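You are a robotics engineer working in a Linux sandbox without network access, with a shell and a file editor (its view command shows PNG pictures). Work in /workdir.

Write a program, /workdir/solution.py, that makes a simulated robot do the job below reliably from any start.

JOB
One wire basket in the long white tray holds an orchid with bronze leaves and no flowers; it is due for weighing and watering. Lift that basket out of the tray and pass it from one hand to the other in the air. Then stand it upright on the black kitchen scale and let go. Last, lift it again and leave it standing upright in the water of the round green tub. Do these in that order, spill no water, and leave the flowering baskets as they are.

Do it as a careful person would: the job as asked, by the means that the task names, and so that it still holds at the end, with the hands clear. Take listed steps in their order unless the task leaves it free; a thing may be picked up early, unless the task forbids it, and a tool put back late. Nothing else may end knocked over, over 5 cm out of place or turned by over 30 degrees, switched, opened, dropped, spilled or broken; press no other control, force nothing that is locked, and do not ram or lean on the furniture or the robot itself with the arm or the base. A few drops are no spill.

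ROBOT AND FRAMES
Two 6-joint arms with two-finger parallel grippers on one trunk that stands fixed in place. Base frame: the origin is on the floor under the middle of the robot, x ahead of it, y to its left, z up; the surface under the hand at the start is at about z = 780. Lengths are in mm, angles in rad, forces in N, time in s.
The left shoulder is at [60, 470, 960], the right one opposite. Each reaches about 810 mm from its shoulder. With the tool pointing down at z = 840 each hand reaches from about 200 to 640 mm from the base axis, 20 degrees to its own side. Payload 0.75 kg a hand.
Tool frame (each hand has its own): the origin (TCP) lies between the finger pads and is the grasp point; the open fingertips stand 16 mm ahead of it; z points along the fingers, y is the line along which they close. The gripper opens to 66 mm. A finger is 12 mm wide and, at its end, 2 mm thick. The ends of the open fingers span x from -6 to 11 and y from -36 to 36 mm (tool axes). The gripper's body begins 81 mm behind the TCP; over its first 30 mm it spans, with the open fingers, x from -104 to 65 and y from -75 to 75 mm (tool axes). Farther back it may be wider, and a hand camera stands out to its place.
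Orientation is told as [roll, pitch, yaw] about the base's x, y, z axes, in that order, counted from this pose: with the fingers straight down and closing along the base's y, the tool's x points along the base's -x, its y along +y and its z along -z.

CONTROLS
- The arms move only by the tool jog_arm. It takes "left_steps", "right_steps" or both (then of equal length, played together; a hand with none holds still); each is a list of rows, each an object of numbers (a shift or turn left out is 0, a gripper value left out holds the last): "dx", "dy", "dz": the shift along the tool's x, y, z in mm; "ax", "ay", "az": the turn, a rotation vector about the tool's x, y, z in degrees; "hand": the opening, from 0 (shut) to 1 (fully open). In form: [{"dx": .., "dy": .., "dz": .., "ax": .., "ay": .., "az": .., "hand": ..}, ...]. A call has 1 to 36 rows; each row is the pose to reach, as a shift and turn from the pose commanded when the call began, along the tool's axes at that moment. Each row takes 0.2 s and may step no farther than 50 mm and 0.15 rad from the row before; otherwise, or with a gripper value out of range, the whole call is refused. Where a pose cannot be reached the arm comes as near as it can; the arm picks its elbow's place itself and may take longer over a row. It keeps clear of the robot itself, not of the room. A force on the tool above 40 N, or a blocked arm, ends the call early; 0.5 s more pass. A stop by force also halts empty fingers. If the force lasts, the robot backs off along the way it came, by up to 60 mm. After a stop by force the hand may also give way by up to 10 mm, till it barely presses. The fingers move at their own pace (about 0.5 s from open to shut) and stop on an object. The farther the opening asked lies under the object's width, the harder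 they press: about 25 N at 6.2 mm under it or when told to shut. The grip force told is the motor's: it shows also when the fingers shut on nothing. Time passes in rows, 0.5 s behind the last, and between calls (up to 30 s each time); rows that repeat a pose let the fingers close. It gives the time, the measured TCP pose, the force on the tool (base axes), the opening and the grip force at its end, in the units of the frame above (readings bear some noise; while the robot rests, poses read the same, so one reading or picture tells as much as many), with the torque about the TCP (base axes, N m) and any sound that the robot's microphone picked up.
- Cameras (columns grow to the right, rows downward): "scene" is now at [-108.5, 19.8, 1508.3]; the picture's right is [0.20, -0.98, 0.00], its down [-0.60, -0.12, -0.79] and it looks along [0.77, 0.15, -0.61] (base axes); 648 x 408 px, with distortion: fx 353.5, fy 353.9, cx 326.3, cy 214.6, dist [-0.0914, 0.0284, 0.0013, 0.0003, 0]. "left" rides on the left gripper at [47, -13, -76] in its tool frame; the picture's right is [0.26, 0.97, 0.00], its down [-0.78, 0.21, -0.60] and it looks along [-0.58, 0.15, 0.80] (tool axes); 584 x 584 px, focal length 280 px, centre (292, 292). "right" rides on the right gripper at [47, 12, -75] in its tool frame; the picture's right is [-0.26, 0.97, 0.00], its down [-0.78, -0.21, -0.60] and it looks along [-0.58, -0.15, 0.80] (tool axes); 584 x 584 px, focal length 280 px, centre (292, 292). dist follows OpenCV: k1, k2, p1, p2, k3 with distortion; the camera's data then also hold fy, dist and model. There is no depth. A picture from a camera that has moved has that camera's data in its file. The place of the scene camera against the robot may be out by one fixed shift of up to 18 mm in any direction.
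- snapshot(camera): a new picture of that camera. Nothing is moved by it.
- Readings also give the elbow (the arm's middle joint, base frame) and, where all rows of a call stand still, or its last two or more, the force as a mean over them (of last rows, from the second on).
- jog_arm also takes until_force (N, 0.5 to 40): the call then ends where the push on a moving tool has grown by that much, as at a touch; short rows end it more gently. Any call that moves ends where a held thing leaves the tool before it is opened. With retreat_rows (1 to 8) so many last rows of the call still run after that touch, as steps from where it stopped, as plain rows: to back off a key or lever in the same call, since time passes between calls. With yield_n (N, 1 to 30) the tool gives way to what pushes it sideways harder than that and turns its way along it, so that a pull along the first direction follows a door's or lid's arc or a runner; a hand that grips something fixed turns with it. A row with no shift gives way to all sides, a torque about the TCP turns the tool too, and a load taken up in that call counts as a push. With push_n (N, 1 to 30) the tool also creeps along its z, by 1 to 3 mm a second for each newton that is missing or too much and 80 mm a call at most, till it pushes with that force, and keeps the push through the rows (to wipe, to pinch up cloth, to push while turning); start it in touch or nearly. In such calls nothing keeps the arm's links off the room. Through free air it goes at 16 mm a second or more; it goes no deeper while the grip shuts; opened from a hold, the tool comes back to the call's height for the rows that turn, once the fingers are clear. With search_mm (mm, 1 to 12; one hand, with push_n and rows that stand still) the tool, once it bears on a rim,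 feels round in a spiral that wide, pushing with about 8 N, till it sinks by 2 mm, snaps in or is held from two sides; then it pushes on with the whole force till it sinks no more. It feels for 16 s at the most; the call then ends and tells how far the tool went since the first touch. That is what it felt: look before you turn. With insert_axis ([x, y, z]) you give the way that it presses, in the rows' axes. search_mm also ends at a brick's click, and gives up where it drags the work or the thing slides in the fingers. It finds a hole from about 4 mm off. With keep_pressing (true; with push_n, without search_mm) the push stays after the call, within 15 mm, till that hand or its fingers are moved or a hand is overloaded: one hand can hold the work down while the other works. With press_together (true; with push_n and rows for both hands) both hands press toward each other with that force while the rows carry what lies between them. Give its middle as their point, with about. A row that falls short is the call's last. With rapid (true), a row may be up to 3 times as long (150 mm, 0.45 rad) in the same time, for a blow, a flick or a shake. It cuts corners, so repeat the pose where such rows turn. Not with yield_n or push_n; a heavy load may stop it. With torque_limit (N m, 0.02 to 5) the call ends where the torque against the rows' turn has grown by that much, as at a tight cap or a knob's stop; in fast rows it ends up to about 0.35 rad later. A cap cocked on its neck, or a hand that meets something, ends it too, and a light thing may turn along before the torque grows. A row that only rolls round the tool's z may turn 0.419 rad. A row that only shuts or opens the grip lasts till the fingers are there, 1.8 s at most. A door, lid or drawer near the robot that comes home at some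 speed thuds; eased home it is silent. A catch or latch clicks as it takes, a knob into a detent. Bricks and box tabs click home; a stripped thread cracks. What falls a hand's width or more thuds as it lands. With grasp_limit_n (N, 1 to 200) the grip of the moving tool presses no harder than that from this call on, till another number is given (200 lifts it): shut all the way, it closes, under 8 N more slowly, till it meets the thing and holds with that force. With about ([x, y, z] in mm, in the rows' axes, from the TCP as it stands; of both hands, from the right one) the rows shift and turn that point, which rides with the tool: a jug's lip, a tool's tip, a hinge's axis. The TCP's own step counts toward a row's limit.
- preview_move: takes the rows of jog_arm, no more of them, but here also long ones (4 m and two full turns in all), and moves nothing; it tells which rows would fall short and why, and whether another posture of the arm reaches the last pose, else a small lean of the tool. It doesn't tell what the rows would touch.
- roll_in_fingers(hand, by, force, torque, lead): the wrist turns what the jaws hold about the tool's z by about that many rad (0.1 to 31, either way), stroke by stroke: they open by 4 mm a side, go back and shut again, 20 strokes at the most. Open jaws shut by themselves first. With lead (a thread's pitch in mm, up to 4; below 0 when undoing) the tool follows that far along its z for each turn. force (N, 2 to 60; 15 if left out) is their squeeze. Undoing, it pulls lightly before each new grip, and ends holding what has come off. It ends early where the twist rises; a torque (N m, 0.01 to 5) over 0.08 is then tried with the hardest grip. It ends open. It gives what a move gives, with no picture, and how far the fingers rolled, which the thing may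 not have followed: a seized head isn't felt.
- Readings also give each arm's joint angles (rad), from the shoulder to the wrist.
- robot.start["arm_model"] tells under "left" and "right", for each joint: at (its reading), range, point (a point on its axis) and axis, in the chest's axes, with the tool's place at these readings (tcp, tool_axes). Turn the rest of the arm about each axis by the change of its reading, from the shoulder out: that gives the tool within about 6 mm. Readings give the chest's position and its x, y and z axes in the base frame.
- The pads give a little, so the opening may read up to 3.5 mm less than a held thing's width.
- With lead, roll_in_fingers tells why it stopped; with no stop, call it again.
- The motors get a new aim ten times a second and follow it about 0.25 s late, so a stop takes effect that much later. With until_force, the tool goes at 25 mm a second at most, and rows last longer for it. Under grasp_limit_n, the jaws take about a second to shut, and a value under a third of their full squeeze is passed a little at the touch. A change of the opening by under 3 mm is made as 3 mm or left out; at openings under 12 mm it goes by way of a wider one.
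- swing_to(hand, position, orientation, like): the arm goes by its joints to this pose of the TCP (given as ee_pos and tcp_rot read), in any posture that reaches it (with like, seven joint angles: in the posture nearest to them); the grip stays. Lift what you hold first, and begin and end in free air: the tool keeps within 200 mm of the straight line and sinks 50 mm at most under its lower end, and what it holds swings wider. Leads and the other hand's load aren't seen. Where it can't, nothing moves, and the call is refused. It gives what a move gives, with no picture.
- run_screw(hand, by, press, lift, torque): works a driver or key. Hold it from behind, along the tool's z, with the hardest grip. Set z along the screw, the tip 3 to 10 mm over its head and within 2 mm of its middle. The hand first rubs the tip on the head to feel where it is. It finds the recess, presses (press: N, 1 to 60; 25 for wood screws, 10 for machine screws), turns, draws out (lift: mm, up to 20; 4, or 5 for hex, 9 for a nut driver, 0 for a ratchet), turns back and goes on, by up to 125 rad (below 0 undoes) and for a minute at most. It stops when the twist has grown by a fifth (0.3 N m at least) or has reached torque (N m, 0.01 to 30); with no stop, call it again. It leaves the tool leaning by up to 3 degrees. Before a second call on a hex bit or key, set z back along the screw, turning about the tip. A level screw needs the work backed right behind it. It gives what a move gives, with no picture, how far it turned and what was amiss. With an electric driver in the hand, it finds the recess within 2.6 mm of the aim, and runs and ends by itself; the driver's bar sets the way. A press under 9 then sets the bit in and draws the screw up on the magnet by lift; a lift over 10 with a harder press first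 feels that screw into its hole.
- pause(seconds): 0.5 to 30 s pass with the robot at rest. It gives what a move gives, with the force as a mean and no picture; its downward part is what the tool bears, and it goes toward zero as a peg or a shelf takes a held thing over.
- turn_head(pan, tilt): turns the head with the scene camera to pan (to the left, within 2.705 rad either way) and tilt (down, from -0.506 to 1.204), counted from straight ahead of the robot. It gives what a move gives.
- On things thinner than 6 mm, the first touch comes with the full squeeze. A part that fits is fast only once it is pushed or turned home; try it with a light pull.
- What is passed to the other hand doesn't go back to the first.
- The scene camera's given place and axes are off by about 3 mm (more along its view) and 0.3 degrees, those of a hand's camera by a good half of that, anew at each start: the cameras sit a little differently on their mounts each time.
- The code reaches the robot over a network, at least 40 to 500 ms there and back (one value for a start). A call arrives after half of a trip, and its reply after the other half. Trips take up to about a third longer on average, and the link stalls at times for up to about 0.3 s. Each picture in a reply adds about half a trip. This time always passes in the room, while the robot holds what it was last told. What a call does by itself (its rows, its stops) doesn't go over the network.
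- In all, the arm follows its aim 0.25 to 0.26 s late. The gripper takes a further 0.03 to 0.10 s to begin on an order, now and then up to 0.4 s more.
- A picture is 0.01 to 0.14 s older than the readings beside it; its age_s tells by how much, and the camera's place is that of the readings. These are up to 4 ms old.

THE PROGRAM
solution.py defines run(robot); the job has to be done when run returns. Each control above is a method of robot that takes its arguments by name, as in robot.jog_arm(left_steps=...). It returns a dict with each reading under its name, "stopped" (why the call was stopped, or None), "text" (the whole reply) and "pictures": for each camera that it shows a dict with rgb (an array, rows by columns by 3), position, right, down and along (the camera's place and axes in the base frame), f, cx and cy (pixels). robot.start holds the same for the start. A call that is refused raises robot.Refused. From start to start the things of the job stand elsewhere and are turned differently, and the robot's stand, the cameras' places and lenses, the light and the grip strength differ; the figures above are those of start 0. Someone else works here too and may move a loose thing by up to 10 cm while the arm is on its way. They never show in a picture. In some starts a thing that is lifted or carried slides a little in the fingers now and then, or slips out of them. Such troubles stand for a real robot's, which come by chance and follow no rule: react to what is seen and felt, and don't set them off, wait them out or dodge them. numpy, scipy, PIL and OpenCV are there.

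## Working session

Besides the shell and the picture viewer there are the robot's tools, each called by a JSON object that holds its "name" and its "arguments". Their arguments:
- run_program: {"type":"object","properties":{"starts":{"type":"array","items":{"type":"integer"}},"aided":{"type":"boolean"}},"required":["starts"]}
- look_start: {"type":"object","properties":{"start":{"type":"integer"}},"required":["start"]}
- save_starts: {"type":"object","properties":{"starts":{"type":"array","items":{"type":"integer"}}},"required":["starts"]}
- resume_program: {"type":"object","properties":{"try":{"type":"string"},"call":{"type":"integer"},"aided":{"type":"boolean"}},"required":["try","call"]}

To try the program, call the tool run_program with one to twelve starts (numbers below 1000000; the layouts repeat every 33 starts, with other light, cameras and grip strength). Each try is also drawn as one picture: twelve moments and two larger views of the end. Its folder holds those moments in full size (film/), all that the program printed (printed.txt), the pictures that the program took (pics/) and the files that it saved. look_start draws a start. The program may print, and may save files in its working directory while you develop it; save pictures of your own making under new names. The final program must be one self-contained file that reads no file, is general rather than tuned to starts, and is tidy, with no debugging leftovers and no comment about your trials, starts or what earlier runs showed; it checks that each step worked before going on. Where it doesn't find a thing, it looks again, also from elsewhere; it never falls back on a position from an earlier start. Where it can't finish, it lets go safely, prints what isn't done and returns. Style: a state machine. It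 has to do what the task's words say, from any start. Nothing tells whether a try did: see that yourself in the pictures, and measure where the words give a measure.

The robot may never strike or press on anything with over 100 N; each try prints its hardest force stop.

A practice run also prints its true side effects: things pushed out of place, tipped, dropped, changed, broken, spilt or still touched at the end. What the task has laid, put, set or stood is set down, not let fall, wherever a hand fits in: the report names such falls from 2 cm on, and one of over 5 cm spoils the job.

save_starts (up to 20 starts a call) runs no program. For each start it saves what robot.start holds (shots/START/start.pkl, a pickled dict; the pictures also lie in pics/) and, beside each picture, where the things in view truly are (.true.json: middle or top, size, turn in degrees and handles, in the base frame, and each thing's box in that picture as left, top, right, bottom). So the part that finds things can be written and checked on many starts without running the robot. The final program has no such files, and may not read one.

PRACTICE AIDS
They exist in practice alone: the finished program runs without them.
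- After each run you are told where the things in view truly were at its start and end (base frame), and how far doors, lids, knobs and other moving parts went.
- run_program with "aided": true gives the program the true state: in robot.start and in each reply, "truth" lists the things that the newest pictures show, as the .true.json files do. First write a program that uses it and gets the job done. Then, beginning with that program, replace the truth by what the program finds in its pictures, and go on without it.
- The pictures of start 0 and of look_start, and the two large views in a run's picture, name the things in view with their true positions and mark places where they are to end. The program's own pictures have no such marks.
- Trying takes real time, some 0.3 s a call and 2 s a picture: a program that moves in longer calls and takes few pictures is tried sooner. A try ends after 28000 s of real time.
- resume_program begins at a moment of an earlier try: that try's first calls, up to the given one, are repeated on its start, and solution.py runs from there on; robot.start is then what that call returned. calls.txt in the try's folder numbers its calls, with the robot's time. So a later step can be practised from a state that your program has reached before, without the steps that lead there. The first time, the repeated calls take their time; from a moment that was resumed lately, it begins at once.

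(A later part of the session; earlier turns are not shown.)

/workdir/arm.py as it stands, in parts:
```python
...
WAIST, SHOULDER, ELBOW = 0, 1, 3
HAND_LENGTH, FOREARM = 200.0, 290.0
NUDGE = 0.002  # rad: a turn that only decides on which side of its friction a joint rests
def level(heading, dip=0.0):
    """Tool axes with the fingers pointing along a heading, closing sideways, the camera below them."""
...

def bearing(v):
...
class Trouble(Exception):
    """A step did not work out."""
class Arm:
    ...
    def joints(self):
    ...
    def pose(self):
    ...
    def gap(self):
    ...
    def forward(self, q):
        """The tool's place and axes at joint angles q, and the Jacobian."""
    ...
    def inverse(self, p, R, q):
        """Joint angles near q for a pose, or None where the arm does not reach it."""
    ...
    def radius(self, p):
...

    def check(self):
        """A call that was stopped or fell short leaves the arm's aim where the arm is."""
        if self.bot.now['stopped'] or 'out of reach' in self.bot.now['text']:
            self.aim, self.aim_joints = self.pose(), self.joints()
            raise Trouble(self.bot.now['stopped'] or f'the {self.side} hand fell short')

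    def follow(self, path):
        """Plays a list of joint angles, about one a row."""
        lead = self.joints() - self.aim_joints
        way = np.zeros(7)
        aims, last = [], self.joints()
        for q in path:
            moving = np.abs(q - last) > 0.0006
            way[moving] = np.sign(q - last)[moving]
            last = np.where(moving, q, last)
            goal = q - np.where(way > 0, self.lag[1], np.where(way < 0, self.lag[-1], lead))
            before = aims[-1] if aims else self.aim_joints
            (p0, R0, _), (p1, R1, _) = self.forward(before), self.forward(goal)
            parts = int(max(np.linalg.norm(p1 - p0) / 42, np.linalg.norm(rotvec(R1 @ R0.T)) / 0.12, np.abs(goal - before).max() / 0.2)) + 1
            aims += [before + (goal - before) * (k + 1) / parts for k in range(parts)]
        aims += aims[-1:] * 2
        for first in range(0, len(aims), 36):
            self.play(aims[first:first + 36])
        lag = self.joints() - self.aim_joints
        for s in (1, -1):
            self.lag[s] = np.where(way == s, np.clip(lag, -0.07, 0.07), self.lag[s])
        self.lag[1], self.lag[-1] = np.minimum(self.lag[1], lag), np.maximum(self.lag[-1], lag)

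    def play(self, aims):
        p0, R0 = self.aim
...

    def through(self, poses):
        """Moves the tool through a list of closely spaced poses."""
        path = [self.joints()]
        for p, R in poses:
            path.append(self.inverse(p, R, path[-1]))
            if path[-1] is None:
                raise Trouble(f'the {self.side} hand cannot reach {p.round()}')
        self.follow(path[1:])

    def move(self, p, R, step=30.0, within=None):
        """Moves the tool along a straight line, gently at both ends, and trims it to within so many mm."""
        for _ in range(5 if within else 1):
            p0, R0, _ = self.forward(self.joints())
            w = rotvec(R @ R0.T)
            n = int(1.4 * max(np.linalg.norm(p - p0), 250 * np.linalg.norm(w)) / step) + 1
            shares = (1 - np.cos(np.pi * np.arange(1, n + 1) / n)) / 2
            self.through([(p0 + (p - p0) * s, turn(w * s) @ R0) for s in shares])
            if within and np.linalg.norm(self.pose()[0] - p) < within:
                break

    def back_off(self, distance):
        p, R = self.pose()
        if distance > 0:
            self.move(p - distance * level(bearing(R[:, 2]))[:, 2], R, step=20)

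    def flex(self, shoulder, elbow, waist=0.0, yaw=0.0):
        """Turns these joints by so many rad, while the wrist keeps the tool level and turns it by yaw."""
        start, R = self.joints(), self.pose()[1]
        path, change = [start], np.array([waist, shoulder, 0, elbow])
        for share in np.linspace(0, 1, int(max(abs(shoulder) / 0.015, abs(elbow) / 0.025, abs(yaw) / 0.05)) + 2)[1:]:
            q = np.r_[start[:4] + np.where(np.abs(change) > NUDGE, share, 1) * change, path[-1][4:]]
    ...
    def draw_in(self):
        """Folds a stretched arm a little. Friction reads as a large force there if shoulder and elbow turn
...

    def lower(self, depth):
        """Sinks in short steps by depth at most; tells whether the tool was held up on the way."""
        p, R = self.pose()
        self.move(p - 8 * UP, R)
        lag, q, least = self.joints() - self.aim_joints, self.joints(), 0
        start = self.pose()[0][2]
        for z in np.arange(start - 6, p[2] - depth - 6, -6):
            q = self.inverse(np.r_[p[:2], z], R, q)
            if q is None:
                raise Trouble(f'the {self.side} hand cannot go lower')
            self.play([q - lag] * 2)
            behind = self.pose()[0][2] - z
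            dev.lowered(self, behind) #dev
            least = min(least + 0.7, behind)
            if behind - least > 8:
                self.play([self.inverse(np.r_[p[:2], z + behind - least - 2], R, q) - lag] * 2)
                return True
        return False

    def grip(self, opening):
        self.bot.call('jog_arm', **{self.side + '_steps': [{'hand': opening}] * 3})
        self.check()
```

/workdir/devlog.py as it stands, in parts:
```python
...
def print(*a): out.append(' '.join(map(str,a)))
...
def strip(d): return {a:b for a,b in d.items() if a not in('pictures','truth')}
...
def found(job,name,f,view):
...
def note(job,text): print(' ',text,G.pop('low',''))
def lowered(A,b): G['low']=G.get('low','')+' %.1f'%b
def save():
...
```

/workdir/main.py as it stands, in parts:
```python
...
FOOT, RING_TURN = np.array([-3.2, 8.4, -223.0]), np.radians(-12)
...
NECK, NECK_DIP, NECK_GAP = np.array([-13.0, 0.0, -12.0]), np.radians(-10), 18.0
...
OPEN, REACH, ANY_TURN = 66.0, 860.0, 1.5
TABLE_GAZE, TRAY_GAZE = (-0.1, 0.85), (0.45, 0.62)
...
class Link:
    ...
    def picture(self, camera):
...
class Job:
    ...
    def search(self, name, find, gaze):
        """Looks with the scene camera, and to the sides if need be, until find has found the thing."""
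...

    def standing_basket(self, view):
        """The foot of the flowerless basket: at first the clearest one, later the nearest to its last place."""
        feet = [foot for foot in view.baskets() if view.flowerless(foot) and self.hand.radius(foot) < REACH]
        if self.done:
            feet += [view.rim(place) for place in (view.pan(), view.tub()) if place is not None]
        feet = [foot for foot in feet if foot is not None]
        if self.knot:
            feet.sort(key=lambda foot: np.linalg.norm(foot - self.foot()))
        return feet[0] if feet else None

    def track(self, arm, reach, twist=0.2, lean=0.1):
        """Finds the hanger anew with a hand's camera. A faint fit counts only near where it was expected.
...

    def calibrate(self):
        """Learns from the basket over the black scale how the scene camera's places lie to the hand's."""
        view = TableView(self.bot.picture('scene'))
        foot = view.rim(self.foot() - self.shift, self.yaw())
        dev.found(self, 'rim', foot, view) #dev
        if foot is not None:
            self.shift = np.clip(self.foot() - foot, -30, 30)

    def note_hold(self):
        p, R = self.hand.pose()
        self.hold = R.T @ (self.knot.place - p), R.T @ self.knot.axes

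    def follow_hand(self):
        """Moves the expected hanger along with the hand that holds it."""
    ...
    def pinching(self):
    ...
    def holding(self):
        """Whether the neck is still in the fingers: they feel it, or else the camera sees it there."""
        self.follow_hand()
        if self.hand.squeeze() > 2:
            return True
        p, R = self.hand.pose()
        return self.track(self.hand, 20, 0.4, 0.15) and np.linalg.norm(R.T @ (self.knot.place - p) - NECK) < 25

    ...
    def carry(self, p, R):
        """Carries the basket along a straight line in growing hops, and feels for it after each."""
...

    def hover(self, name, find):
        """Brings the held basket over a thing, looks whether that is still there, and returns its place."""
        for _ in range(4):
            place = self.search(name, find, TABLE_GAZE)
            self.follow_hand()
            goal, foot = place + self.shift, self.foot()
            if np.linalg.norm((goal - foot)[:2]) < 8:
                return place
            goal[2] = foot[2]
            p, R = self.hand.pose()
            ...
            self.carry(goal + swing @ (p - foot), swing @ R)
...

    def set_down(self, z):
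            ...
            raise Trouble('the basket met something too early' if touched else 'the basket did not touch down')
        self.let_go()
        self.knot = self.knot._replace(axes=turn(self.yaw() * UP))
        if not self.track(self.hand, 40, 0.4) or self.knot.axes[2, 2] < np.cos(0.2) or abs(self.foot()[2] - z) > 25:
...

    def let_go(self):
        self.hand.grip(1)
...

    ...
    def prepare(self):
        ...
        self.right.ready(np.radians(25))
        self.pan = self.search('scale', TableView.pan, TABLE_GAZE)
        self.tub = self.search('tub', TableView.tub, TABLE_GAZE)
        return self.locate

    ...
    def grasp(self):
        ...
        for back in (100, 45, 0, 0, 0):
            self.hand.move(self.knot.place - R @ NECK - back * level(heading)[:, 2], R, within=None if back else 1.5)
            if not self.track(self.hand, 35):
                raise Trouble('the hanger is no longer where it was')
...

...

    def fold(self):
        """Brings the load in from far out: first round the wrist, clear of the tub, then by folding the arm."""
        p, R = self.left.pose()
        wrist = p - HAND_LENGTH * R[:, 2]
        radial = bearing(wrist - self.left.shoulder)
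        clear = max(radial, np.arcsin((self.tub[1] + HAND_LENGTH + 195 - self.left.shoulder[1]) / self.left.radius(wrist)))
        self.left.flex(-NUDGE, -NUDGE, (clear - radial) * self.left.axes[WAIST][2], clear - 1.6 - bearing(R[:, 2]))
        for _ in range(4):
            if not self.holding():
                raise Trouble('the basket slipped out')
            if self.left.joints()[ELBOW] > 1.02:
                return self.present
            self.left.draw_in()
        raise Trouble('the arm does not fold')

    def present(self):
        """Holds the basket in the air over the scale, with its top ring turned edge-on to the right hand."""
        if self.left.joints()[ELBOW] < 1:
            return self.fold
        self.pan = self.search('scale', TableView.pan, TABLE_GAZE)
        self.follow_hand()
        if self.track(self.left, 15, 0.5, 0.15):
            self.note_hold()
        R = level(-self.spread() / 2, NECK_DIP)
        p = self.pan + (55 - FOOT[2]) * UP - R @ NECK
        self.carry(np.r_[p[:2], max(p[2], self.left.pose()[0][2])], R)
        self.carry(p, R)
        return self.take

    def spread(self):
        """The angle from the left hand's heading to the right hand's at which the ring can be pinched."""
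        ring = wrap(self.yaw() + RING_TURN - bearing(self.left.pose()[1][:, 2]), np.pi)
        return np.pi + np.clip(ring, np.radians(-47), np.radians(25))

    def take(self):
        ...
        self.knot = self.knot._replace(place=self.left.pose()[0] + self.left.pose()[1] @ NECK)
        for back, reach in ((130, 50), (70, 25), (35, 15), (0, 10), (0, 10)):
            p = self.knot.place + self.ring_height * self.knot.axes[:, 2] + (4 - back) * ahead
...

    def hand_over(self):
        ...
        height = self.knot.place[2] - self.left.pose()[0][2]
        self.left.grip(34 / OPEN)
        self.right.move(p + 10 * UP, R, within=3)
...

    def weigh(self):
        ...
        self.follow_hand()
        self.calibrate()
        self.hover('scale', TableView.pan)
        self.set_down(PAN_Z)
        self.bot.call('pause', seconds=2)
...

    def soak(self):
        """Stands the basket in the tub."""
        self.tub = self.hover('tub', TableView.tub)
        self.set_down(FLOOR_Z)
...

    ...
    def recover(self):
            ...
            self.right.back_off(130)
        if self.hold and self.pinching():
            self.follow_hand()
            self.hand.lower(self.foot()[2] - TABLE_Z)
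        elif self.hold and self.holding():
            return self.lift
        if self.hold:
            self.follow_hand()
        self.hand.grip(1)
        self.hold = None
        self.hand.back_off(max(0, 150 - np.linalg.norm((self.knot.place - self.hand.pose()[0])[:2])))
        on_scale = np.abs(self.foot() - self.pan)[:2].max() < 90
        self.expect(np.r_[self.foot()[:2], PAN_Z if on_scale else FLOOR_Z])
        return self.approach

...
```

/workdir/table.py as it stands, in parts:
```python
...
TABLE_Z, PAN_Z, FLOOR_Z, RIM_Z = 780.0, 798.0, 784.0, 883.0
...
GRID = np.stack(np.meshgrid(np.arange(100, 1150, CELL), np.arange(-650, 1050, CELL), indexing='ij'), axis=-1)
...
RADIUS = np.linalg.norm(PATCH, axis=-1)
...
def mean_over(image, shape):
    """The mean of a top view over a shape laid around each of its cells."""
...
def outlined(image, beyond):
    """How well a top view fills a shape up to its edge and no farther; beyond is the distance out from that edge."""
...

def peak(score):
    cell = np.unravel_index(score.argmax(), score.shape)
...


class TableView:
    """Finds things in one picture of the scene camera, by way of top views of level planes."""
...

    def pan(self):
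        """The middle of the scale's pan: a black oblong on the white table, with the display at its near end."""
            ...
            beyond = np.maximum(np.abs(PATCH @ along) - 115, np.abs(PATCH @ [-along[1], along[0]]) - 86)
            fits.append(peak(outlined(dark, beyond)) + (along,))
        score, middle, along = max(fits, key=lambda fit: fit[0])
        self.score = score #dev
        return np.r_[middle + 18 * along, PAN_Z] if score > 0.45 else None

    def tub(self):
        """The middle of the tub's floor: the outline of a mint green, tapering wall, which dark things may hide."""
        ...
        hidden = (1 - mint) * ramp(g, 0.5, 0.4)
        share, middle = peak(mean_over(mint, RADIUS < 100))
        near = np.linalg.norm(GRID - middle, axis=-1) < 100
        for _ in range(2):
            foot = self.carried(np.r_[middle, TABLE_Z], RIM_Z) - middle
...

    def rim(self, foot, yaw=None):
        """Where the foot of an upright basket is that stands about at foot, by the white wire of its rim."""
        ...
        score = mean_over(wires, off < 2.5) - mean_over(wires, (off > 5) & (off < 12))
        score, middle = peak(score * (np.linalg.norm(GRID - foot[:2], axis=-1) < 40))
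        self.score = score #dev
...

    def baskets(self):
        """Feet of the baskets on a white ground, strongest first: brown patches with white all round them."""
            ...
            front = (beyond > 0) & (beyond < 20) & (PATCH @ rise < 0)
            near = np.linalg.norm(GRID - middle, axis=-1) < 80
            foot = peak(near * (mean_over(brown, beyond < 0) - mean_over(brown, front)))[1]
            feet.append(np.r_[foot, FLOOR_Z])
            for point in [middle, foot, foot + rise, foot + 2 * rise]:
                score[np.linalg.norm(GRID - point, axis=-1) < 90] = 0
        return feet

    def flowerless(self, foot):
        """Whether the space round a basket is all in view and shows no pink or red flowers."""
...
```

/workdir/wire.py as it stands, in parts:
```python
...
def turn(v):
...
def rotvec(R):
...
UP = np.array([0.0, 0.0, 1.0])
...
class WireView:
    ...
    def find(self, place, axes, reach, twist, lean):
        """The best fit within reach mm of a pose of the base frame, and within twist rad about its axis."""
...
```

View /workdir/v/a.png

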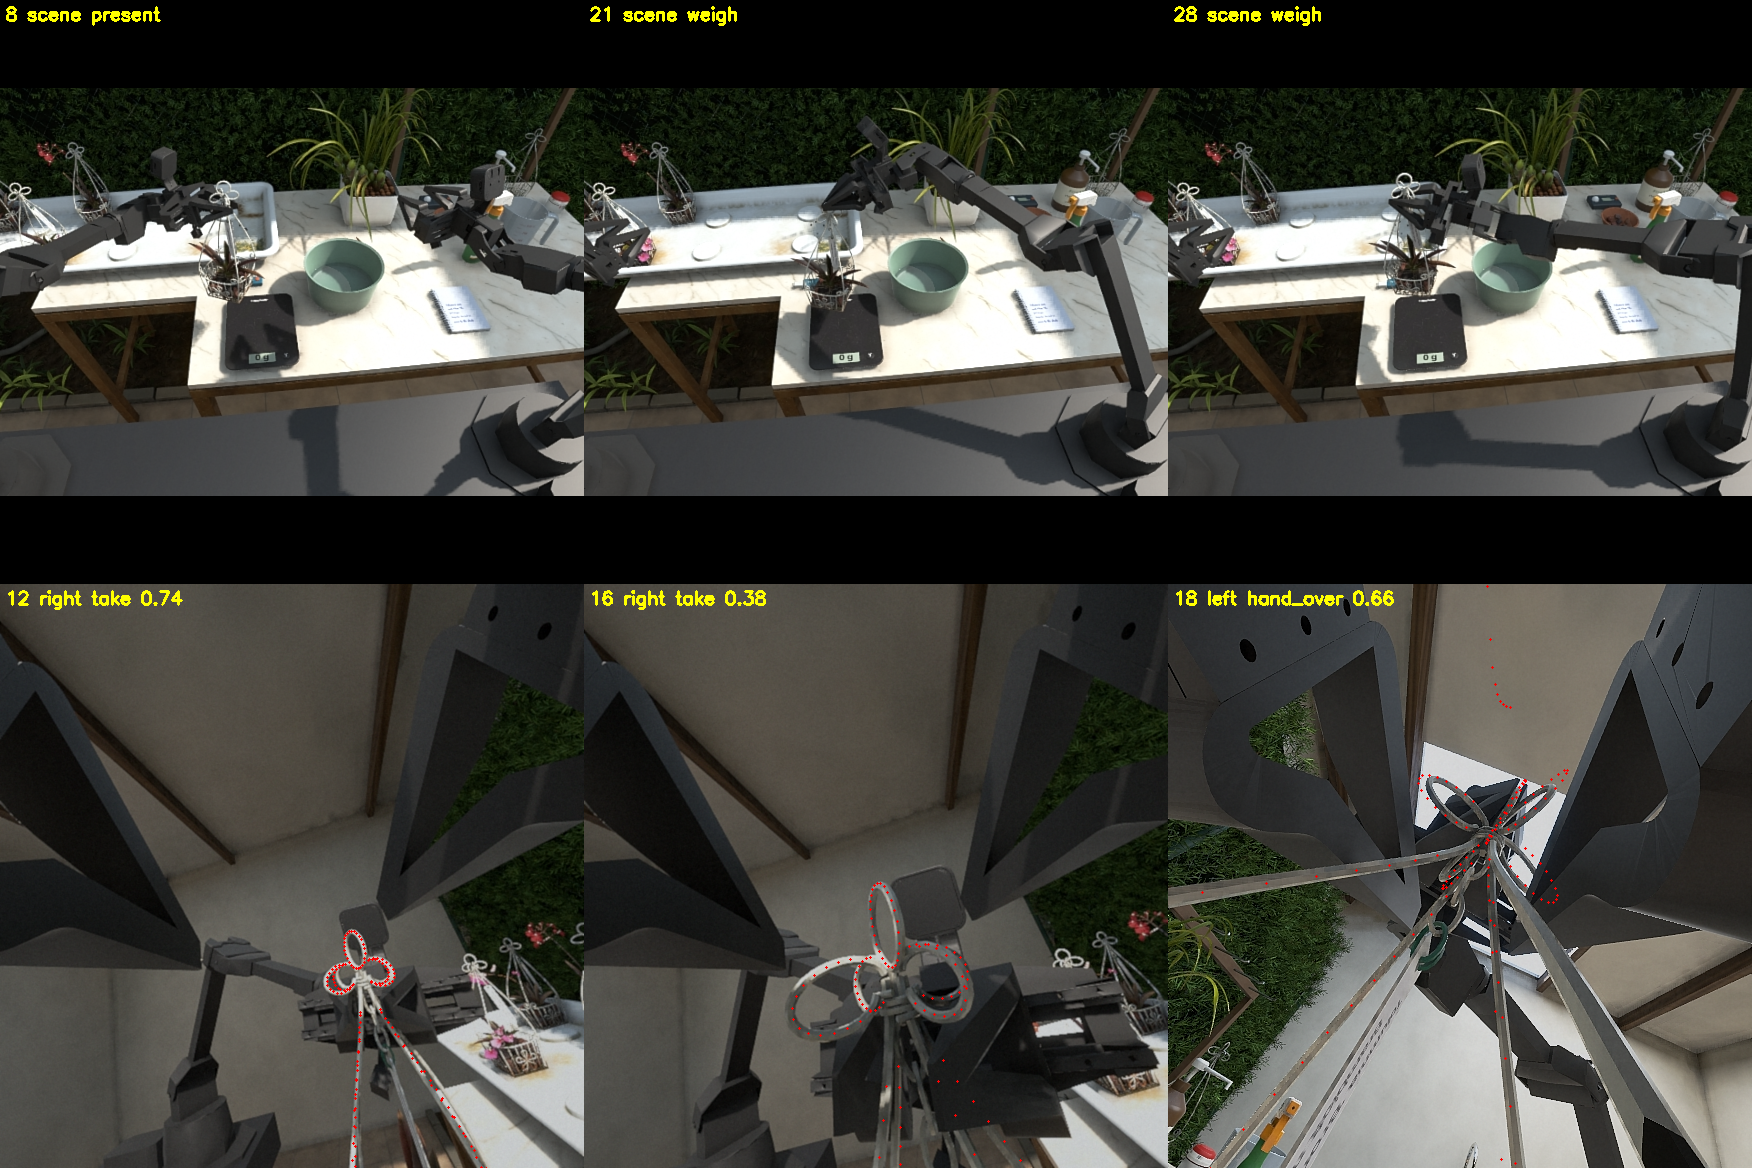

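```bash
cd /workdir; cat > edit.py <<'E'
def edit(f,*pairs):
    s=open(f).read()
    for p in pairs:
        if len(p)==2:
            assert s.count(p[0])==1,(f,s.count(p[0]),p[0][:70]);s=s.replace(*p)
        else:
            assert s.count(p[0])==1,(f,s.count(p[0]),p[0][:70]);a=s.index(p[0]);b=s.index(p[1],a) if p[1] else len(s);s=s[:a]+p[2]+s[b:]
    open(f,'w').write(s)
E
python3 - <<'E'
from edit import edit
edit('arm.py',
('    def check(self):','    def follow(self','''    def check(self):
        """Whether the last call ran through. Joint friction reads as a large force on a stretched arm,
        so only there a stop by force is no trouble."""
        stopped = self.bot.now['stopped']
        if not stopped and 'out of reach' not in self.bot.now['text']:
            return True
        self.aim, self.aim_joints = self.pose(), self.joints()
        if stopped and 'force' in stopped and self.joints()[ELBOW] < 1.25:
            return False
        raise Trouble(stopped or f'the {self.side} hand fell short')

'''),
('"""Plays a list of joint angles, about one a row."""','"""Plays a list of joint angles, about one a row, and tells whether they all ran."""'),
('''        for first in range(0, len(aims), 36):
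            self.play(aims[first:first + 36])
''','''        if not all(self.play(aims[first:first + 36]) for first in range(0, len(aims), 36)):
            return False
'''),
('''np.maximum(self.lag[-1], lag)
''','''np.maximum(self.lag[-1], lag)
        return True
'''),
('''aims[-1]
        self.check()
''','''aims[-1]
        return self.check()
'''),
('    def through(self','    def back_off(self','''    def move(self, p, R, step=30.0, within=None):
        """Moves the tool along a straight line, gently at both ends, and trims it to within so many mm."""
        stops = 0
        for _ in range(5):
            path = [self.joints()]
            p0, R0, _ = self.forward(path[0])
            w = rotvec(R @ R0.T)
            pace = step if path[0][ELBOW] > 1.1 else min(step, 12)
            n = int(1.4 * max(np.linalg.norm(p - p0), 250 * np.linalg.norm(w)) / pace) + 1
            for share in (1 - np.cos(np.pi * np.arange(1, n + 1) / n)) / 2:
                path.append(self.inverse(p0 + (p - p0) * share, turn(w * share) @ R0, path[-1]))
                if path[-1] is None:
                    raise Trouble(f'the {self.side} hand cannot reach {p.round()}')
            if not self.follow(path[1:]):
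                stops += 1
                if stops == 3:
                    raise Trouble(f'the {self.side} hand is stopped again and again')
            elif within is None or np.linalg.norm(self.pose()[0] - p) < within:
                return

'''),
('    def lower(self','    def grip(self','''    def lower(self, depth):
        """Sinks in short steps by depth at most, and tells whether the tool came to rest on something."""
        p, R = self.pose()
        self.move(p - 10 * UP, R)
        lag, q, heights = self.joints() - self.aim_joints, self.joints(), [self.pose()[0][2]] * 2
        for z in np.arange(heights[0] - 6, p[2] - depth - 6, -6):
            q = self.inverse(np.r_[p[:2], z], R, q)
            if q is None or not self.play([q - lag] * 2):
                raise Trouble(f'the {self.side} hand cannot go lower')
            heights.append(self.pose()[0][2])
            dev.lowered(self, heights[-2] - heights[-1]) #dev
            if heights[-3] - heights[-1] < 3 and (heights[0] - heights[-1] > 8 or heights[-1] - z > 24):
                self.play([self.inverse(np.r_[p[:2], z + 9], R, q) - lag] * 2)
                return True
        return False

'''))
edit('table.py',
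('def peak(score):','''def around(place, radius):
    return np.linalg.norm(GRID - place[:2], axis=-1) < radius


def peak(score):'''),
('def pan(self):','def pan(self, region):'),('def tub(self):','def tub(self, region):'),
('peak(outlined(dark, beyond))','peak(region * outlined(dark, beyond))'),
('if score > 0.45 else','if score > 0.42 else'),
('''peak(mean_over(mint, RADIUS < 100))
        near = np.linalg.norm(GRID - middle, axis=-1) < 100
''','''peak(region * mean_over(mint, RADIUS < 100))
        near = around(middle, 100)
'''),
('(np.linalg.norm(GRID - foot[:2], axis=-1) < 40)','around(foot, 45)'),
('''            near = np.linalg.norm(GRID - middle, axis=-1) < 80
            foot = peak(near * (''','''            foot = peak(around(middle, 80) * ('''),
('score[np.linalg.norm(GRID - point, axis=-1) < 90] = 0','score[around(point, 90)] = 0'))
edit('main.py',
('    def standing_basket(self','        feet = [foot for foot in feet if foot is not None]','''    def region(self, last):
        """Where a thing is sought: as far round its last place as it may be moved, else wherever the hands reach."""
        if last is None:
            return around(self.left.shoulder, REACH + 150) & around(self.right.shoulder, REACH)
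        return around(last, 170)

    def find_pan(self):
        self.pan = self.search('scale', lambda view: view.pan(self.region(self.pan)), TABLE_GAZE)
        return self.pan

    def find_tub(self):
        self.tub = self.search('tub', lambda view: view.tub(self.region(self.tub)), TABLE_GAZE)
        return self.tub

    def standing_basket(self, view):
        """The foot of the flowerless basket: at first the clearest one, later the nearest to its last place."""
        feet = [foot for foot in view.baskets() if view.flowerless(foot) and self.hand.radius(foot) < REACH]
        if self.done:
            places = view.pan(self.region(self.pan)), view.tub(self.region(self.tub))
            feet += [view.rim(place) for place in places if place is not None]
'''),
('    def calibrate(self','    def note_hold','''    def calibrate(self, z):
        """Learns from the basket, with its foot at height z, how the scene camera's places lie to the hand's."""
        view = TableView(self.bot.picture('scene'))
        foot = view.rim(np.r_[(self.foot() - self.shift)[:2], z], self.yaw())
        dev.found(self, 'rim', foot, view) #dev
        if foot is not None:
            self.shift = np.clip(self.foot() - foot, -35, 35)

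'''),
('''        """Whether the neck is still in the fingers: they feel it, or else the camera sees it there."""
        self.follow_hand()
''','''        """Whether the hanger is surely in the fingers: they feel it, or else the camera sees its neck there."""
        self.follow_hand()
        if self.pinching():
            return self.hand.gap() > 0.8
'''),
('    def hover(self','    def let_go','''    def hover(self, place, find):
        """Brings the held basket over a thing's last place and looks whether that is still there."""
        for _ in range(4):
            self.follow_hand()
            (p, R), foot = self.hand.pose(), self.foot()
            goal = np.r_[(place + self.shift)[:2], foot[2]]
            radial = bearing(goal - self.hand.shoulder)
            swing = turn((radial + np.clip(bearing(R[:, 2]) - radial, -0.35, 0.35) - bearing(R[:, 2])) * UP)
            self.carry(goal + swing @ (p - foot), swing @ R)
            self.hand.move(goal + swing @ (p - foot), swing @ R, within=4)
            last = place
            try:
                place = find()
            except Trouble:
                self.hand.back_off(130)
                place = find()
                continue
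            if np.linalg.norm(place - last) < 10:
                return
        raise Trouble('the place for the basket keeps changing')

    def set_down(self, z):
        """Lowers the held basket onto a surface at height z, lets go and checks that it stands upright."""
        self.follow_hand()
        touched = self.hand.lower(self.foot()[2] - z + 50)
        self.follow_hand()
        dev.note(self, f'touched {touched} at {self.foot()[2] - z:.1f} shift {self.shift}') #dev
        if not touched or self.foot()[2] > z + 35:
            raise Trouble('the basket met something too early' if touched else 'the basket did not touch down')
        self.let_go()
        self.knot = self.knot._replace(axes=turn(self.yaw() * UP))
        if not self.track(self.hand, 50, 0.5) or self.knot.axes[2, 2] < np.cos(0.18) or abs(self.foot()[2] - z) > 35:
            raise Trouble('the basket does not stand upright')

'''),
('''        self.pan = self.search('scale', TableView.pan, TABLE_GAZE)
        self.tub = self.search('tub', TableView.tub, TABLE_GAZE)
''','''        self.find_pan()
        self.find_tub()
'''),
('within=None if back else 1.5)\n            if not self.track(self.hand, 35)','within=None if back else 2)\n            if not self.track(self.hand, 35)'),
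('    def fold(self','    def spread(self','''    def fold(self):
        """Brings the load in from far out: first round the wrist, clear of the tub, then by folding the arm."""
        for _ in range(8):
            if self.left.joints()[ELBOW] > 1.02:
                return self.present
            p, R = self.left.pose()
            wrist = p - HAND_LENGTH * R[:, 2] - self.left.shoulder
            clear = np.arcsin((self.tub[1] + HAND_LENGTH + 195 - self.left.shoulder[1]) / np.linalg.norm(wrist[:2]))
            waist = max(clear - bearing(wrist), 0)
            yaw = bearing(wrist) + waist - 1.5 - bearing(R[:, 2])
            if yaw < -0.3:
                self.left.flex(-NUDGE, -NUDGE, waist * self.left.axes[WAIST][2], yaw)
            else:
                self.left.draw_in()
            if not self.holding():
                raise Trouble('the basket slipped out')
        raise Trouble('the arm does not fold')

    def present(self):
        """Holds the basket in the air over the scale, with its top ring turned edge-on to the right hand."""
        if self.left.joints()[ELBOW] < 1:
            return self.fold
        self.follow_hand()
        if self.track(self.left, 15, 0.5, 0.15):
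            self.note_hold()
        R = level(-self.spread() / 2 - 0.08, NECK_DIP)
        meeting = self.pan + np.clip([400, 0, PAN_Z] - self.pan, [-70, -30, 0], [0, 30, 0])
        p = meeting + (55 - FOOT[2]) * UP - R @ NECK
        self.carry(np.r_[p[:2], np.clip(self.left.pose()[0][2], p[2], p[2] + 30)], R)
        self.carry(p, R)
        return self.take

'''),
('((130, 50), (70, 25), (35, 15), (0, 10), (0, 10))','((140, 80), (75, 25), (35, 15), (0, 10), (0, 10))'),
('within=None if back else 1.5)\n            if not self.track(self.right','within=None if back else 2)\n            if not self.track(self.right'),
('        self.left.grip(34 / OPEN)','        self.let_go()\n        self.hand, self.hold','''        self.left.grip(36 / OPEN)
        self.right.move(p + 15 * UP, R, within=3)
        risen = self.track(self.left, 30, 0.6, 0.15) and self.knot.place[2] - self.left.pose()[0][2] > height + 2
        dev.note(self, f'pinch test {risen} {self.knot.place[2] - self.left.pose()[0][2] - height:.1f} gap {self.right.gap()}') #dev
        if not risen and self.right.gap() < 0.8:
            self.left.grip(NECK_GAP / OPEN)
            raise Trouble('the right hand does not hold the ring')
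'''),
('''        self.calibrate()
        self.hover('scale', TableView.pan)
''','''        self.calibrate(self.foot()[2])
        self.hover(self.pan, self.find_pan)
'''),
('''        self.pan = self.search('scale', TableView.pan, TABLE_GAZE)
        self.calibrate()
''','''        self.find_pan()
        self.calibrate(PAN_Z)
'''),
("self.tub = self.hover('tub', TableView.tub)","self.hover(self.tub, self.find_tub)"),
("        self.tub = self.search('tub', TableView.tub, TABLE_GAZE)\n        dev.note","        self.find_tub()\n        dev.note"),
('''        if self.hold and self.pinching():
            self.follow_hand()
            self.hand.lower(self.foot()[2] - TABLE_Z)
        elif self.hold and self.holding():
            return self.lift
        if self.hold:
            self.follow_hand()
''','''        if self.hold:
            if self.holding():
                return self.lift
            if self.pinching():
                self.hand.lower(self.foot()[2] - TABLE_Z + 20)
            self.follow_hand()
'''))
edit('devlog.py',("def lowered(A,b): G['low']=G.get('low','')+' %.1f'%b","def lowered(A,b): G['low']=G.get('low','')+' %.0f'%b"))
E
cat > brief.py <<'E'
import sys,glob,re
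for d in sorted(glob.glob(f'runs/{sys.argv[1]}*')):
    print('#',d)
    for l in open(d+'/dev.txt'):
        if re.search(sys.argv[2] if len(sys.argv)>2 else r'!!|TROUBLE| NO |pinch|touched|middle|found rim|None',l): print(re.sub(r'\s+',' ',l.replace('[ ','[')).replace('. ',' ').replace('.]',']').strip()[:165])
E
python3 build.py
```

```text
966 lines
```

{"name": "run_program", "arguments": {"starts": [1,2,4,5], "aided": true}}

```text
start 1: the program ran to its end; ended at 182 s after 120 calls; force stops 0; side effects: none; picture: runs/013_start1/film.png
truly, at the start (base frame, mm): bronze wing basket middle [771.0, 300.0, 914.0], turned -162.0 degrees; kitchen scale pan top [378.0, 70.0, 798.0], turned -90.0 degrees; soak tub top [480.0, -150.0, 784.0], turned -90.0 degrees; kitchen scale tare button middle [274.0, 15.0, 799.0], slid to -0.0 (shut 0.0, open 2.0); kitchen scale middle [360.0, 70.0, 789.0], turned -90.0 degrees; soaking tub middle [480.0, -150.0, 831.0], turned -90.0 degrees; feed meter middle [530.0, 136.0, 788.0], turned -90.0 degrees; long orchid leaf middle [657.0, -244.0, 927.0], turned to -0.0 degrees (shut -60.0, open 70.0); lava stone middle [668.0, 717.0, 829.0], turned -105.0 degrees; long orchid leaf middle [689.0, -211.0, 938.0], turned to 0.0 degrees (shut -60.0, open 70.0); rose skirt label middle [710.0, 671.0, 930.0], turned to -0.0 degrees (shut -35.0, open 50.0)
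truly, at the end (base frame, mm): bronze wing basket middle [483.0, -164.0, 913.0], turned 56.0 degrees; kitchen scale pan top [378.0, 70.0, 798.0], turned -90.0 degrees; soak tub top [480.0, -150.0, 784.0], turned -90.0 degrees; bronze wing label middle [488.0, -155.0, 927.0], turned to -2.2 degrees (shut -35.0, open 50.0); long orchid leaf middle [657.0, -244.0, 927.0], turned to -0.0 degrees (shut -60.0, open 70.0); soaking tub middle [480.0, -150.0, 831.0], turned -90.0 degrees; bronze wing orchid middle [485.0, -161.0, 848.0], turned 57.0 degrees; long orchid leaf middle [689.0, -211.0, 938.0], turned to 0.0 degrees (shut -60.0, open 70.0); long orchid leaf middle [708.0, -230.0, 945.0], turned to 0.0 degrees (shut -60.0, open 70.0); long orchid leaf middle [747.0, -139.0, 1049.0], turned to -0.0 degrees (shut -60.0, open 70.0); long orchid leaf middle [726.0, -239.0, 943.0], turned to 0.1 degrees (shut -60.0, open 70.0); long orchid leaf middle [725.0, -196.0, 938.0], turned to 0.0 degrees (shut -60.0, open 70.0); plant mister trigger middle [565.0, -546.0, 960.0], turned to -0.0 degrees (shut 0.0, open 20.0); spiral notebook middle [380.0, -446.0, 787.0], turned -90.0 degrees; long orchid leaf middle [779.0, -150.0, 1000.0], turned to 0.0 degrees (shut -60.0, open 70.0); long orchid leaf middle [783.0, -129.0, 1003.0], turned to 0.0 degrees (shut -60.0, open 70.0)
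truly, parts that move: kitchen scale tare button slides from 0 (shut) to 2 (open) mm: -0 at the start, -0 to -0 on the way, -0 at the end; long orchid leaf turns from -60 (shut) to 70 (open) degrees: -0 at the start, -0 to -0 on the way, -0 at the end; long orchid leaf turns from -60 (shut) to 70 (open) degrees: 0 at the start, 0 to 0 on the way, 0 at the end; rose skirt label turns from -35 (shut) to 50 (open) degrees: -0 at the start, -0 to -0 on the way, -0 at the end; long orchid leaf turns from -60 (shut) to 70 (open) degrees: 0 at the start, 0 to 0 on the way, 0 at the end; plant mister trigger turns from 0 (shut) to 20 (open) degrees: -0 at the start, -0 to -0 on the way, -0 at the end; long orchid leaf turns from -60 (shut) to 70 (open) degrees: 0.1 at the start, 0.1 to 0.1 on the way, 0.1 at the end; long orchid leaf turns from -60 (shut) to 70 (open) degrees: 0 at the start, 0 to 0 on the way, 0 at the end
The basket has been passed, weighed and stands in the tub.

start 2: the program ran to its end; ended at 213 s after 115 calls; force stops 0; side effects: none; picture: runs/013_start2/film.png
truly, at the start (base frame, mm): bronze wing basket middle [786.0, 391.0, 914.0], turned 173.0 degrees; kitchen scale pan top [378.0, 70.0, 798.0], turned -90.0 degrees; soak tub top [480.0, -150.0, 784.0], turned -90.0 degrees; kitchen scale tare button middle [274.0, 15.0, 799.0], slid to -0.0 (shut 0.0, open 2.0); soaking tub middle [480.0, -150.0, 831.0], turned -90.0 degrees; kitchen scale middle [360.0, 70.0, 789.0], turned -90.0 degrees; feed meter middle [530.0, 136.0, 788.0], turned -90.0 degrees; long orchid leaf middle [657.0, -244.0, 927.0], turned to -0.0 degrees (shut -60.0, open 70.0); long orchid leaf middle [689.0, -211.0, 938.0], turned to 0.0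 degrees (shut -60.0, open 70.0); long orchid leaf middle [708.0, -230.0, 945.0], turned to 0.0 degrees (shut -60.0, open 70.0); long orchid leaf middle [747.0, -139.0, 1049.0], turned to -0.0 degrees (shut -60.0, open 70.0); long orchid leaf middle [725.0, -196.0, 938.0], turned to 0.0 degrees (shut -60.0, open 70.0); long orchid leaf middle [726.0, -239.0, 943.0], turned to 0.1 degrees (shut -60.0, open 70.0); long orchid leaf middle [779.0, -150.0, 1000.0], turned to 0.0 degrees (shut -60.0, open 70.0); long orchid leaf middle [783.0, -129.0, 1003.0], turned to 0.0 degrees (shut -60.0, open 70.0); lava stone middle [668.0, 717.0, 829.0], turned -105.0 degrees
truly, at the end (base frame, mm): bronze wing basket middle [481.0, -158.0, 913.0], turned 54.0 degrees; kitchen scale pan top [378.0, 70.0, 798.0], turned -90.0 degrees; bronze wing label middle [485.0, -150.0, 927.0], turned to -2.1 degrees (shut -35.0, open 50.0); long orchid leaf middle [657.0, -244.0, 927.0], turned to -0.0 degrees (shut -60.0, open 70.0); long orchid leaf middle [689.0, -211.0, 938.0], turned to 0.0 degrees (shut -60.0, open 70.0); soaking tub middle [480.0, -150.0, 831.0], turned -90.0 degrees; bronze wing orchid middle [482.0, -155.0, 848.0], turned 54.0 degrees; long orchid leaf middle [708.0, -230.0, 945.0], turned to 0.0 degrees (shut -60.0, open 70.0); long orchid leaf middle [747.0, -139.0, 1049.0], turned to -0.0 degrees (shut -60.0, open 70.0); long orchid leaf middle [726.0, -239.0, 943.0], turned to 0.1 degrees (shut -60.0, open 70.0); long orchid leaf middle [725.0, -196.0, 938.0], turned to 0.0 degrees (shut -60.0, open 70.0); plant mister trigger middle [565.0, -546.0, 960.0], turned to -0.0 degrees (shut 0.0, open 20.0); long orchid leaf middle [779.0, -150.0, 1000.0], turned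 to 0.0 degrees (shut -60.0, open 70.0); spiral notebook middle [380.0, -446.0, 787.0], turned -90.0 degrees; long orchid leaf middle [816.0, -187.0, 1083.0], turned to -0.0 degrees (shut -60.0, open 70.0); long orchid leaf middle [783.0, -129.0, 1003.0], turned to 0.0 degrees (shut -60.0, open 70.0)
truly, parts that move: kitchen scale tare button slides from 0 (shut) to 2 (open) mm: -0 at the start, -0 to -0 on the way, -0 at the end; long orchid leaf turns from -60 (shut) to 70 (open) degrees: -0 at the start, -0 to -0 on the way, -0 at the end; long orchid leaf turns from -60 (shut) to 70 (open) degrees: 0 at the start, 0 to 0 on the way, 0 at the end; long orchid leaf turns from -60 (shut) to 70 (open) degrees: 0 at the start, 0 to 0 on the way, 0 at the end; long orchid leaf turns from -60 (shut) to 70 (open) degrees: -0 at the start, -0 to -0 on the way, -0 at the end; long orchid leaf turns from -60 (shut) to 70 (open) degrees: 0 at the start, 0 to 0 on the way, 0 at the end; long orchid leaf turns from -60 (shut) to 70 (open) degrees: 0.1 at the start, 0.1 to 0.1 on the way, 0.1 at the end; long orchid leaf turns from -60 (shut) to 70 (open) degrees: 0 at the start, 0 to 0 on the way, 0 at the end
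The basket has been passed, weighed and stands in the tub.

start 4: the program ran to its end; ended at 195 s after 125 calls; force stops 0; side effects: none; picture: runs/013_start4/film.png
truly, at the start (base frame, mm): bronze wing basket middle [744.0, 288.0, 914.0], turned -91.0 degrees; kitchen scale pan top [378.0, 70.0, 798.0], turned -90.0 degrees; soak tub top [480.0, -150.0, 784.0], turned -90.0 degrees; kitchen scale tare button middle [274.0, 15.0, 799.0], slid to -0.0 (shut 0.0, open 2.0); kitchen scale middle [360.0, 70.0, 789.0], turned -90.0 degrees; soaking tub middle [480.0, -150.0, 831.0], turned -90.0 degrees; feed meter key middle [530.0, 74.0, 797.0], slid to -0.0 (shut 0.0, open 2.0); feed meter middle [530.0, 135.0, 788.0], turned -90.0 degrees
truly, at the end (base frame, mm): bronze wing basket middle [479.0, -174.0, 913.0], turned -148.0 degrees; kitchen scale pan top [378.0, 70.0, 798.0], turned -90.0 degrees; soak tub top [480.0, -150.0, 784.0], turned -90.0 degrees; bronze wing label middle [471.0, -181.0, 927.0], turned to -2.0 degrees (shut -35.0, open 50.0); bronze wing orchid middle [483.0, -171.0, 856.0], turned -147.0 degrees; soaking tub middle [480.0, -150.0, 831.0], turned -90.0 degrees; long orchid leaf middle [657.0, -244.0, 927.0], turned to -0.0 degrees (shut -60.0, open 70.0); long orchid leaf middle [689.0, -211.0, 938.0], turned to 0.0 degrees (shut -60.0, open 70.0); long orchid leaf middle [708.0, -230.0, 945.0], turned to 0.0 degrees (shut -60.0, open 70.0); spiral notebook middle [380.0, -447.0, 787.0], turned -90.0 degrees; long orchid leaf middle [747.0, -139.0, 1049.0], turned to -0.0 degrees (shut -60.0, open 70.0); long orchid leaf middle [726.0, -239.0, 943.0], turned to 0.1 degrees (shut -60.0, open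 70.0); long orchid leaf middle [725.0, -196.0, 938.0], turned to 0.0 degrees (shut -60.0, open 70.0); kitchen scale tare button middle [274.0, 15.0, 799.0], slid to -0.0 (shut 0.0, open 2.0); long orchid leaf middle [779.0, -150.0, 1000.0], turned to 0.0 degrees (shut -60.0, open 70.0); feed meter middle [530.0, 135.0, 788.0], turned -90.0 degrees
truly, parts that move: kitchen scale tare button slides from 0 (shut) to 2 (open) mm: -0 at the start, -0 to -0 on the way, -0 at the end; feed meter key slides from 0 (shut) to 2 (open) mm: -0 at the start, -0 to -0 on the way, -0 at the end; long orchid leaf turns from -60 (shut) to 70 (open) degrees: -0 at the start, -0 to -0 on the way, -0 at the end; long orchid leaf turns from -60 (shut) to 70 (open) degrees: 0 at the start, 0 to 0 on the way, 0 at the end; long orchid leaf turns from -60 (shut) to 70 (open) degrees: 0 at the start, 0 to 0 on the way, 0 at the end; long orchid leaf turns from -60 (shut) to 70 (open) degrees: 0.1 at the start, 0.1 to 0.1 on the way, 0.1 at the end; long orchid leaf turns from -60 (shut) to 70 (open) degrees: 0 at the start, 0 to 0 on the way, 0 at the end; long orchid leaf turns from -60 (shut) to 70 (open) degrees: -0 at the start, -0 to -0 on the way, -0 at the end
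The basket has been passed, weighed and stands in the tub.

start 5: the program ran to its end; ended at 197 s after 119 calls; force stops 2, the hardest at 40 N; side effects: none; picture: runs/013_start5/film.png
truly, at the start (base frame, mm): bronze wing basket middle [749.0, 348.0, 914.0], turned -176.0 degrees; kitchen scale pan top [378.0, 70.0, 798.0], turned -90.0 degrees; soak tub top [480.0, -150.0, 784.0], turned -90.0 degrees; kitchen scale tare button middle [274.0, 15.0, 799.0], slid to -0.0 (shut 0.0, open 2.0); soaking tub middle [480.0, -150.0, 831.0], turned -90.0 degrees; kitchen scale middle [360.0, 70.0, 789.0], turned -90.0 degrees; long orchid leaf middle [657.0, -244.0, 927.0], turned to -0.0 degrees (shut -60.0, open 70.0); feed meter middle [530.0, 136.0, 788.0], turned -90.0 degrees; long orchid leaf middle [689.0, -211.0, 938.0], turned to 0.0 degrees (shut -60.0, open 70.0)
truly, at the end (base frame, mm): bronze wing basket middle [475.0, -156.0, 913.0], turned 47.0 degrees; kitchen scale pan top [378.0, 70.0, 798.0], turned -90.0 degrees; soak tub top [480.0, -150.0, 784.0], turned -90.0 degrees; bronze wing label middle [480.0, -147.0, 927.0], turned to -0.9 degrees (shut -35.0, open 50.0); long orchid leaf middle [657.0, -244.0, 927.0], turned to -0.0 degrees (shut -60.0, open 70.0); soaking tub middle [480.0, -150.0, 831.0], turned -90.0 degrees; bronze wing orchid middle [478.0, -152.0, 848.0], turned 48.0 degrees; long orchid leaf middle [689.0, -211.0, 938.0], turned to 0.0 degrees (shut -60.0, open 70.0); long orchid leaf middle [708.0, -230.0, 945.0], turned to 0.0 degrees (shut -60.0, open 70.0); long orchid leaf middle [747.0, -139.0, 1049.0], turned to -0.0 degrees (shut -60.0, open 70.0); long orchid leaf middle [726.0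, -239.0, 943.0], turned to 0.1 degrees (shut -60.0, open 70.0); long orchid leaf middle [725.0, -196.0, 938.0], turned to 0.0 degrees (shut -60.0, open 70.0); plant mister trigger middle [565.0, -546.0, 960.0], turned to -0.0 degrees (shut 0.0, open 20.0); spiral notebook middle [380.0, -446.0, 787.0], turned -90.0 degrees; long orchid leaf middle [779.0, -150.0, 1000.0], turned to 0.0 degrees (shut -60.0, open 70.0); long orchid leaf middle [783.0, -129.0, 1003.0], turned to 0.0 degrees (shut -60.0, open 70.0)
truly, parts that move: kitchen scale tare button slides from 0 (shut) to 2 (open) mm: -0 at the start, -0 to -0 on the way, -0 at the end; long orchid leaf turns from -60 (shut) to 70 (open) degrees: -0 at the start, -0 to -0 on the way, -0 at the end; long orchid leaf turns from -60 (shut) to 70 (open) degrees: 0 at the start, 0 to 0 on the way, 0 at the end; long orchid leaf turns from -60 (shut) to 70 (open) degrees: 0 at the start, 0 to 0 on the way, 0 at the end; plant mister trigger turns from 0 (shut) to 20 (open) degrees: -0 at the start, -0 to -0 on the way, -0 at the end; long orchid leaf turns from -60 (shut) to 70 (open) degrees: 0.1 at the start, 0.1 to 0.1 on the way, 0.1 at the end; long orchid leaf turns from -60 (shut) to 70 (open) degrees: -0 at the start, -0 to -0 on the way, -0 at the end; long orchid leaf turns from -60 (shut) to 70 (open) degrees: 0 at the start, 0 to 0 on the way, 0 at the end
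The basket has been passed, weighed and stands in the tub.
```

```bash
cd /workdir && ls && wc -l wire.py arm.py table.py main.py && cat build.py && cat brief.py
```

```text
__pycache__
arm.py
ba.pkl
ba.py
ba2.pkl
ba2.py
brief.py
build.py
devlog.py
edit.py
exp.py
exp2.py
exp3.py
fmodel.py
kin.py
main.py
mv.py
pics
refit.py
runs
shots
show.py
solution.py
start0
table.py
tq.py
ttest.py
ttest2.py
tview.py
v
wire.py
wire_old.py
  199 wire.py
  217 arm.py
  130 table.py
  417 main.py
  963 total
import sys,re
final='final' in sys.argv
parts=[]
for f in ('wire','arm','table','main'):
    s=open(f+'.py').read()
    s=re.sub(r'^from (wire|arm|table) import \*\n+','',s)
    if final: s=''.join(l for l in s.splitlines(True) if not l.rstrip().endswith('#dev'))
    parts.append(s.strip('\n'))
s='\n\n\n'.join(parts)+'\n'
if not final:
    s="import sys;sys.path.insert(0,'/workdir')\nimport devlog as dev,importlib;importlib.reload(dev)\n"+s.replace('    Job(robot).run()','    try: Job(robot).run()\n    finally: dev.save()')
compile(s,'solution.py','exec');open('solution.py','w').write(s);print(len(s.splitlines()),'lines')
import sys,glob,re
for d in sorted(glob.glob(f'runs/{sys.argv[1]}*')):
    print('#',d)
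    for l in open(d+'/dev.txt'):
        if re.search(sys.argv[2] if len(sys.argv)>2 else r'!!|TROUBLE| NO |pinch|touched|middle|found rim|None',l): print(re.sub(r'\s+',' ',l.replace('[ ','[')).replace('. ',' ').replace('.]',']').strip()[:165])
```

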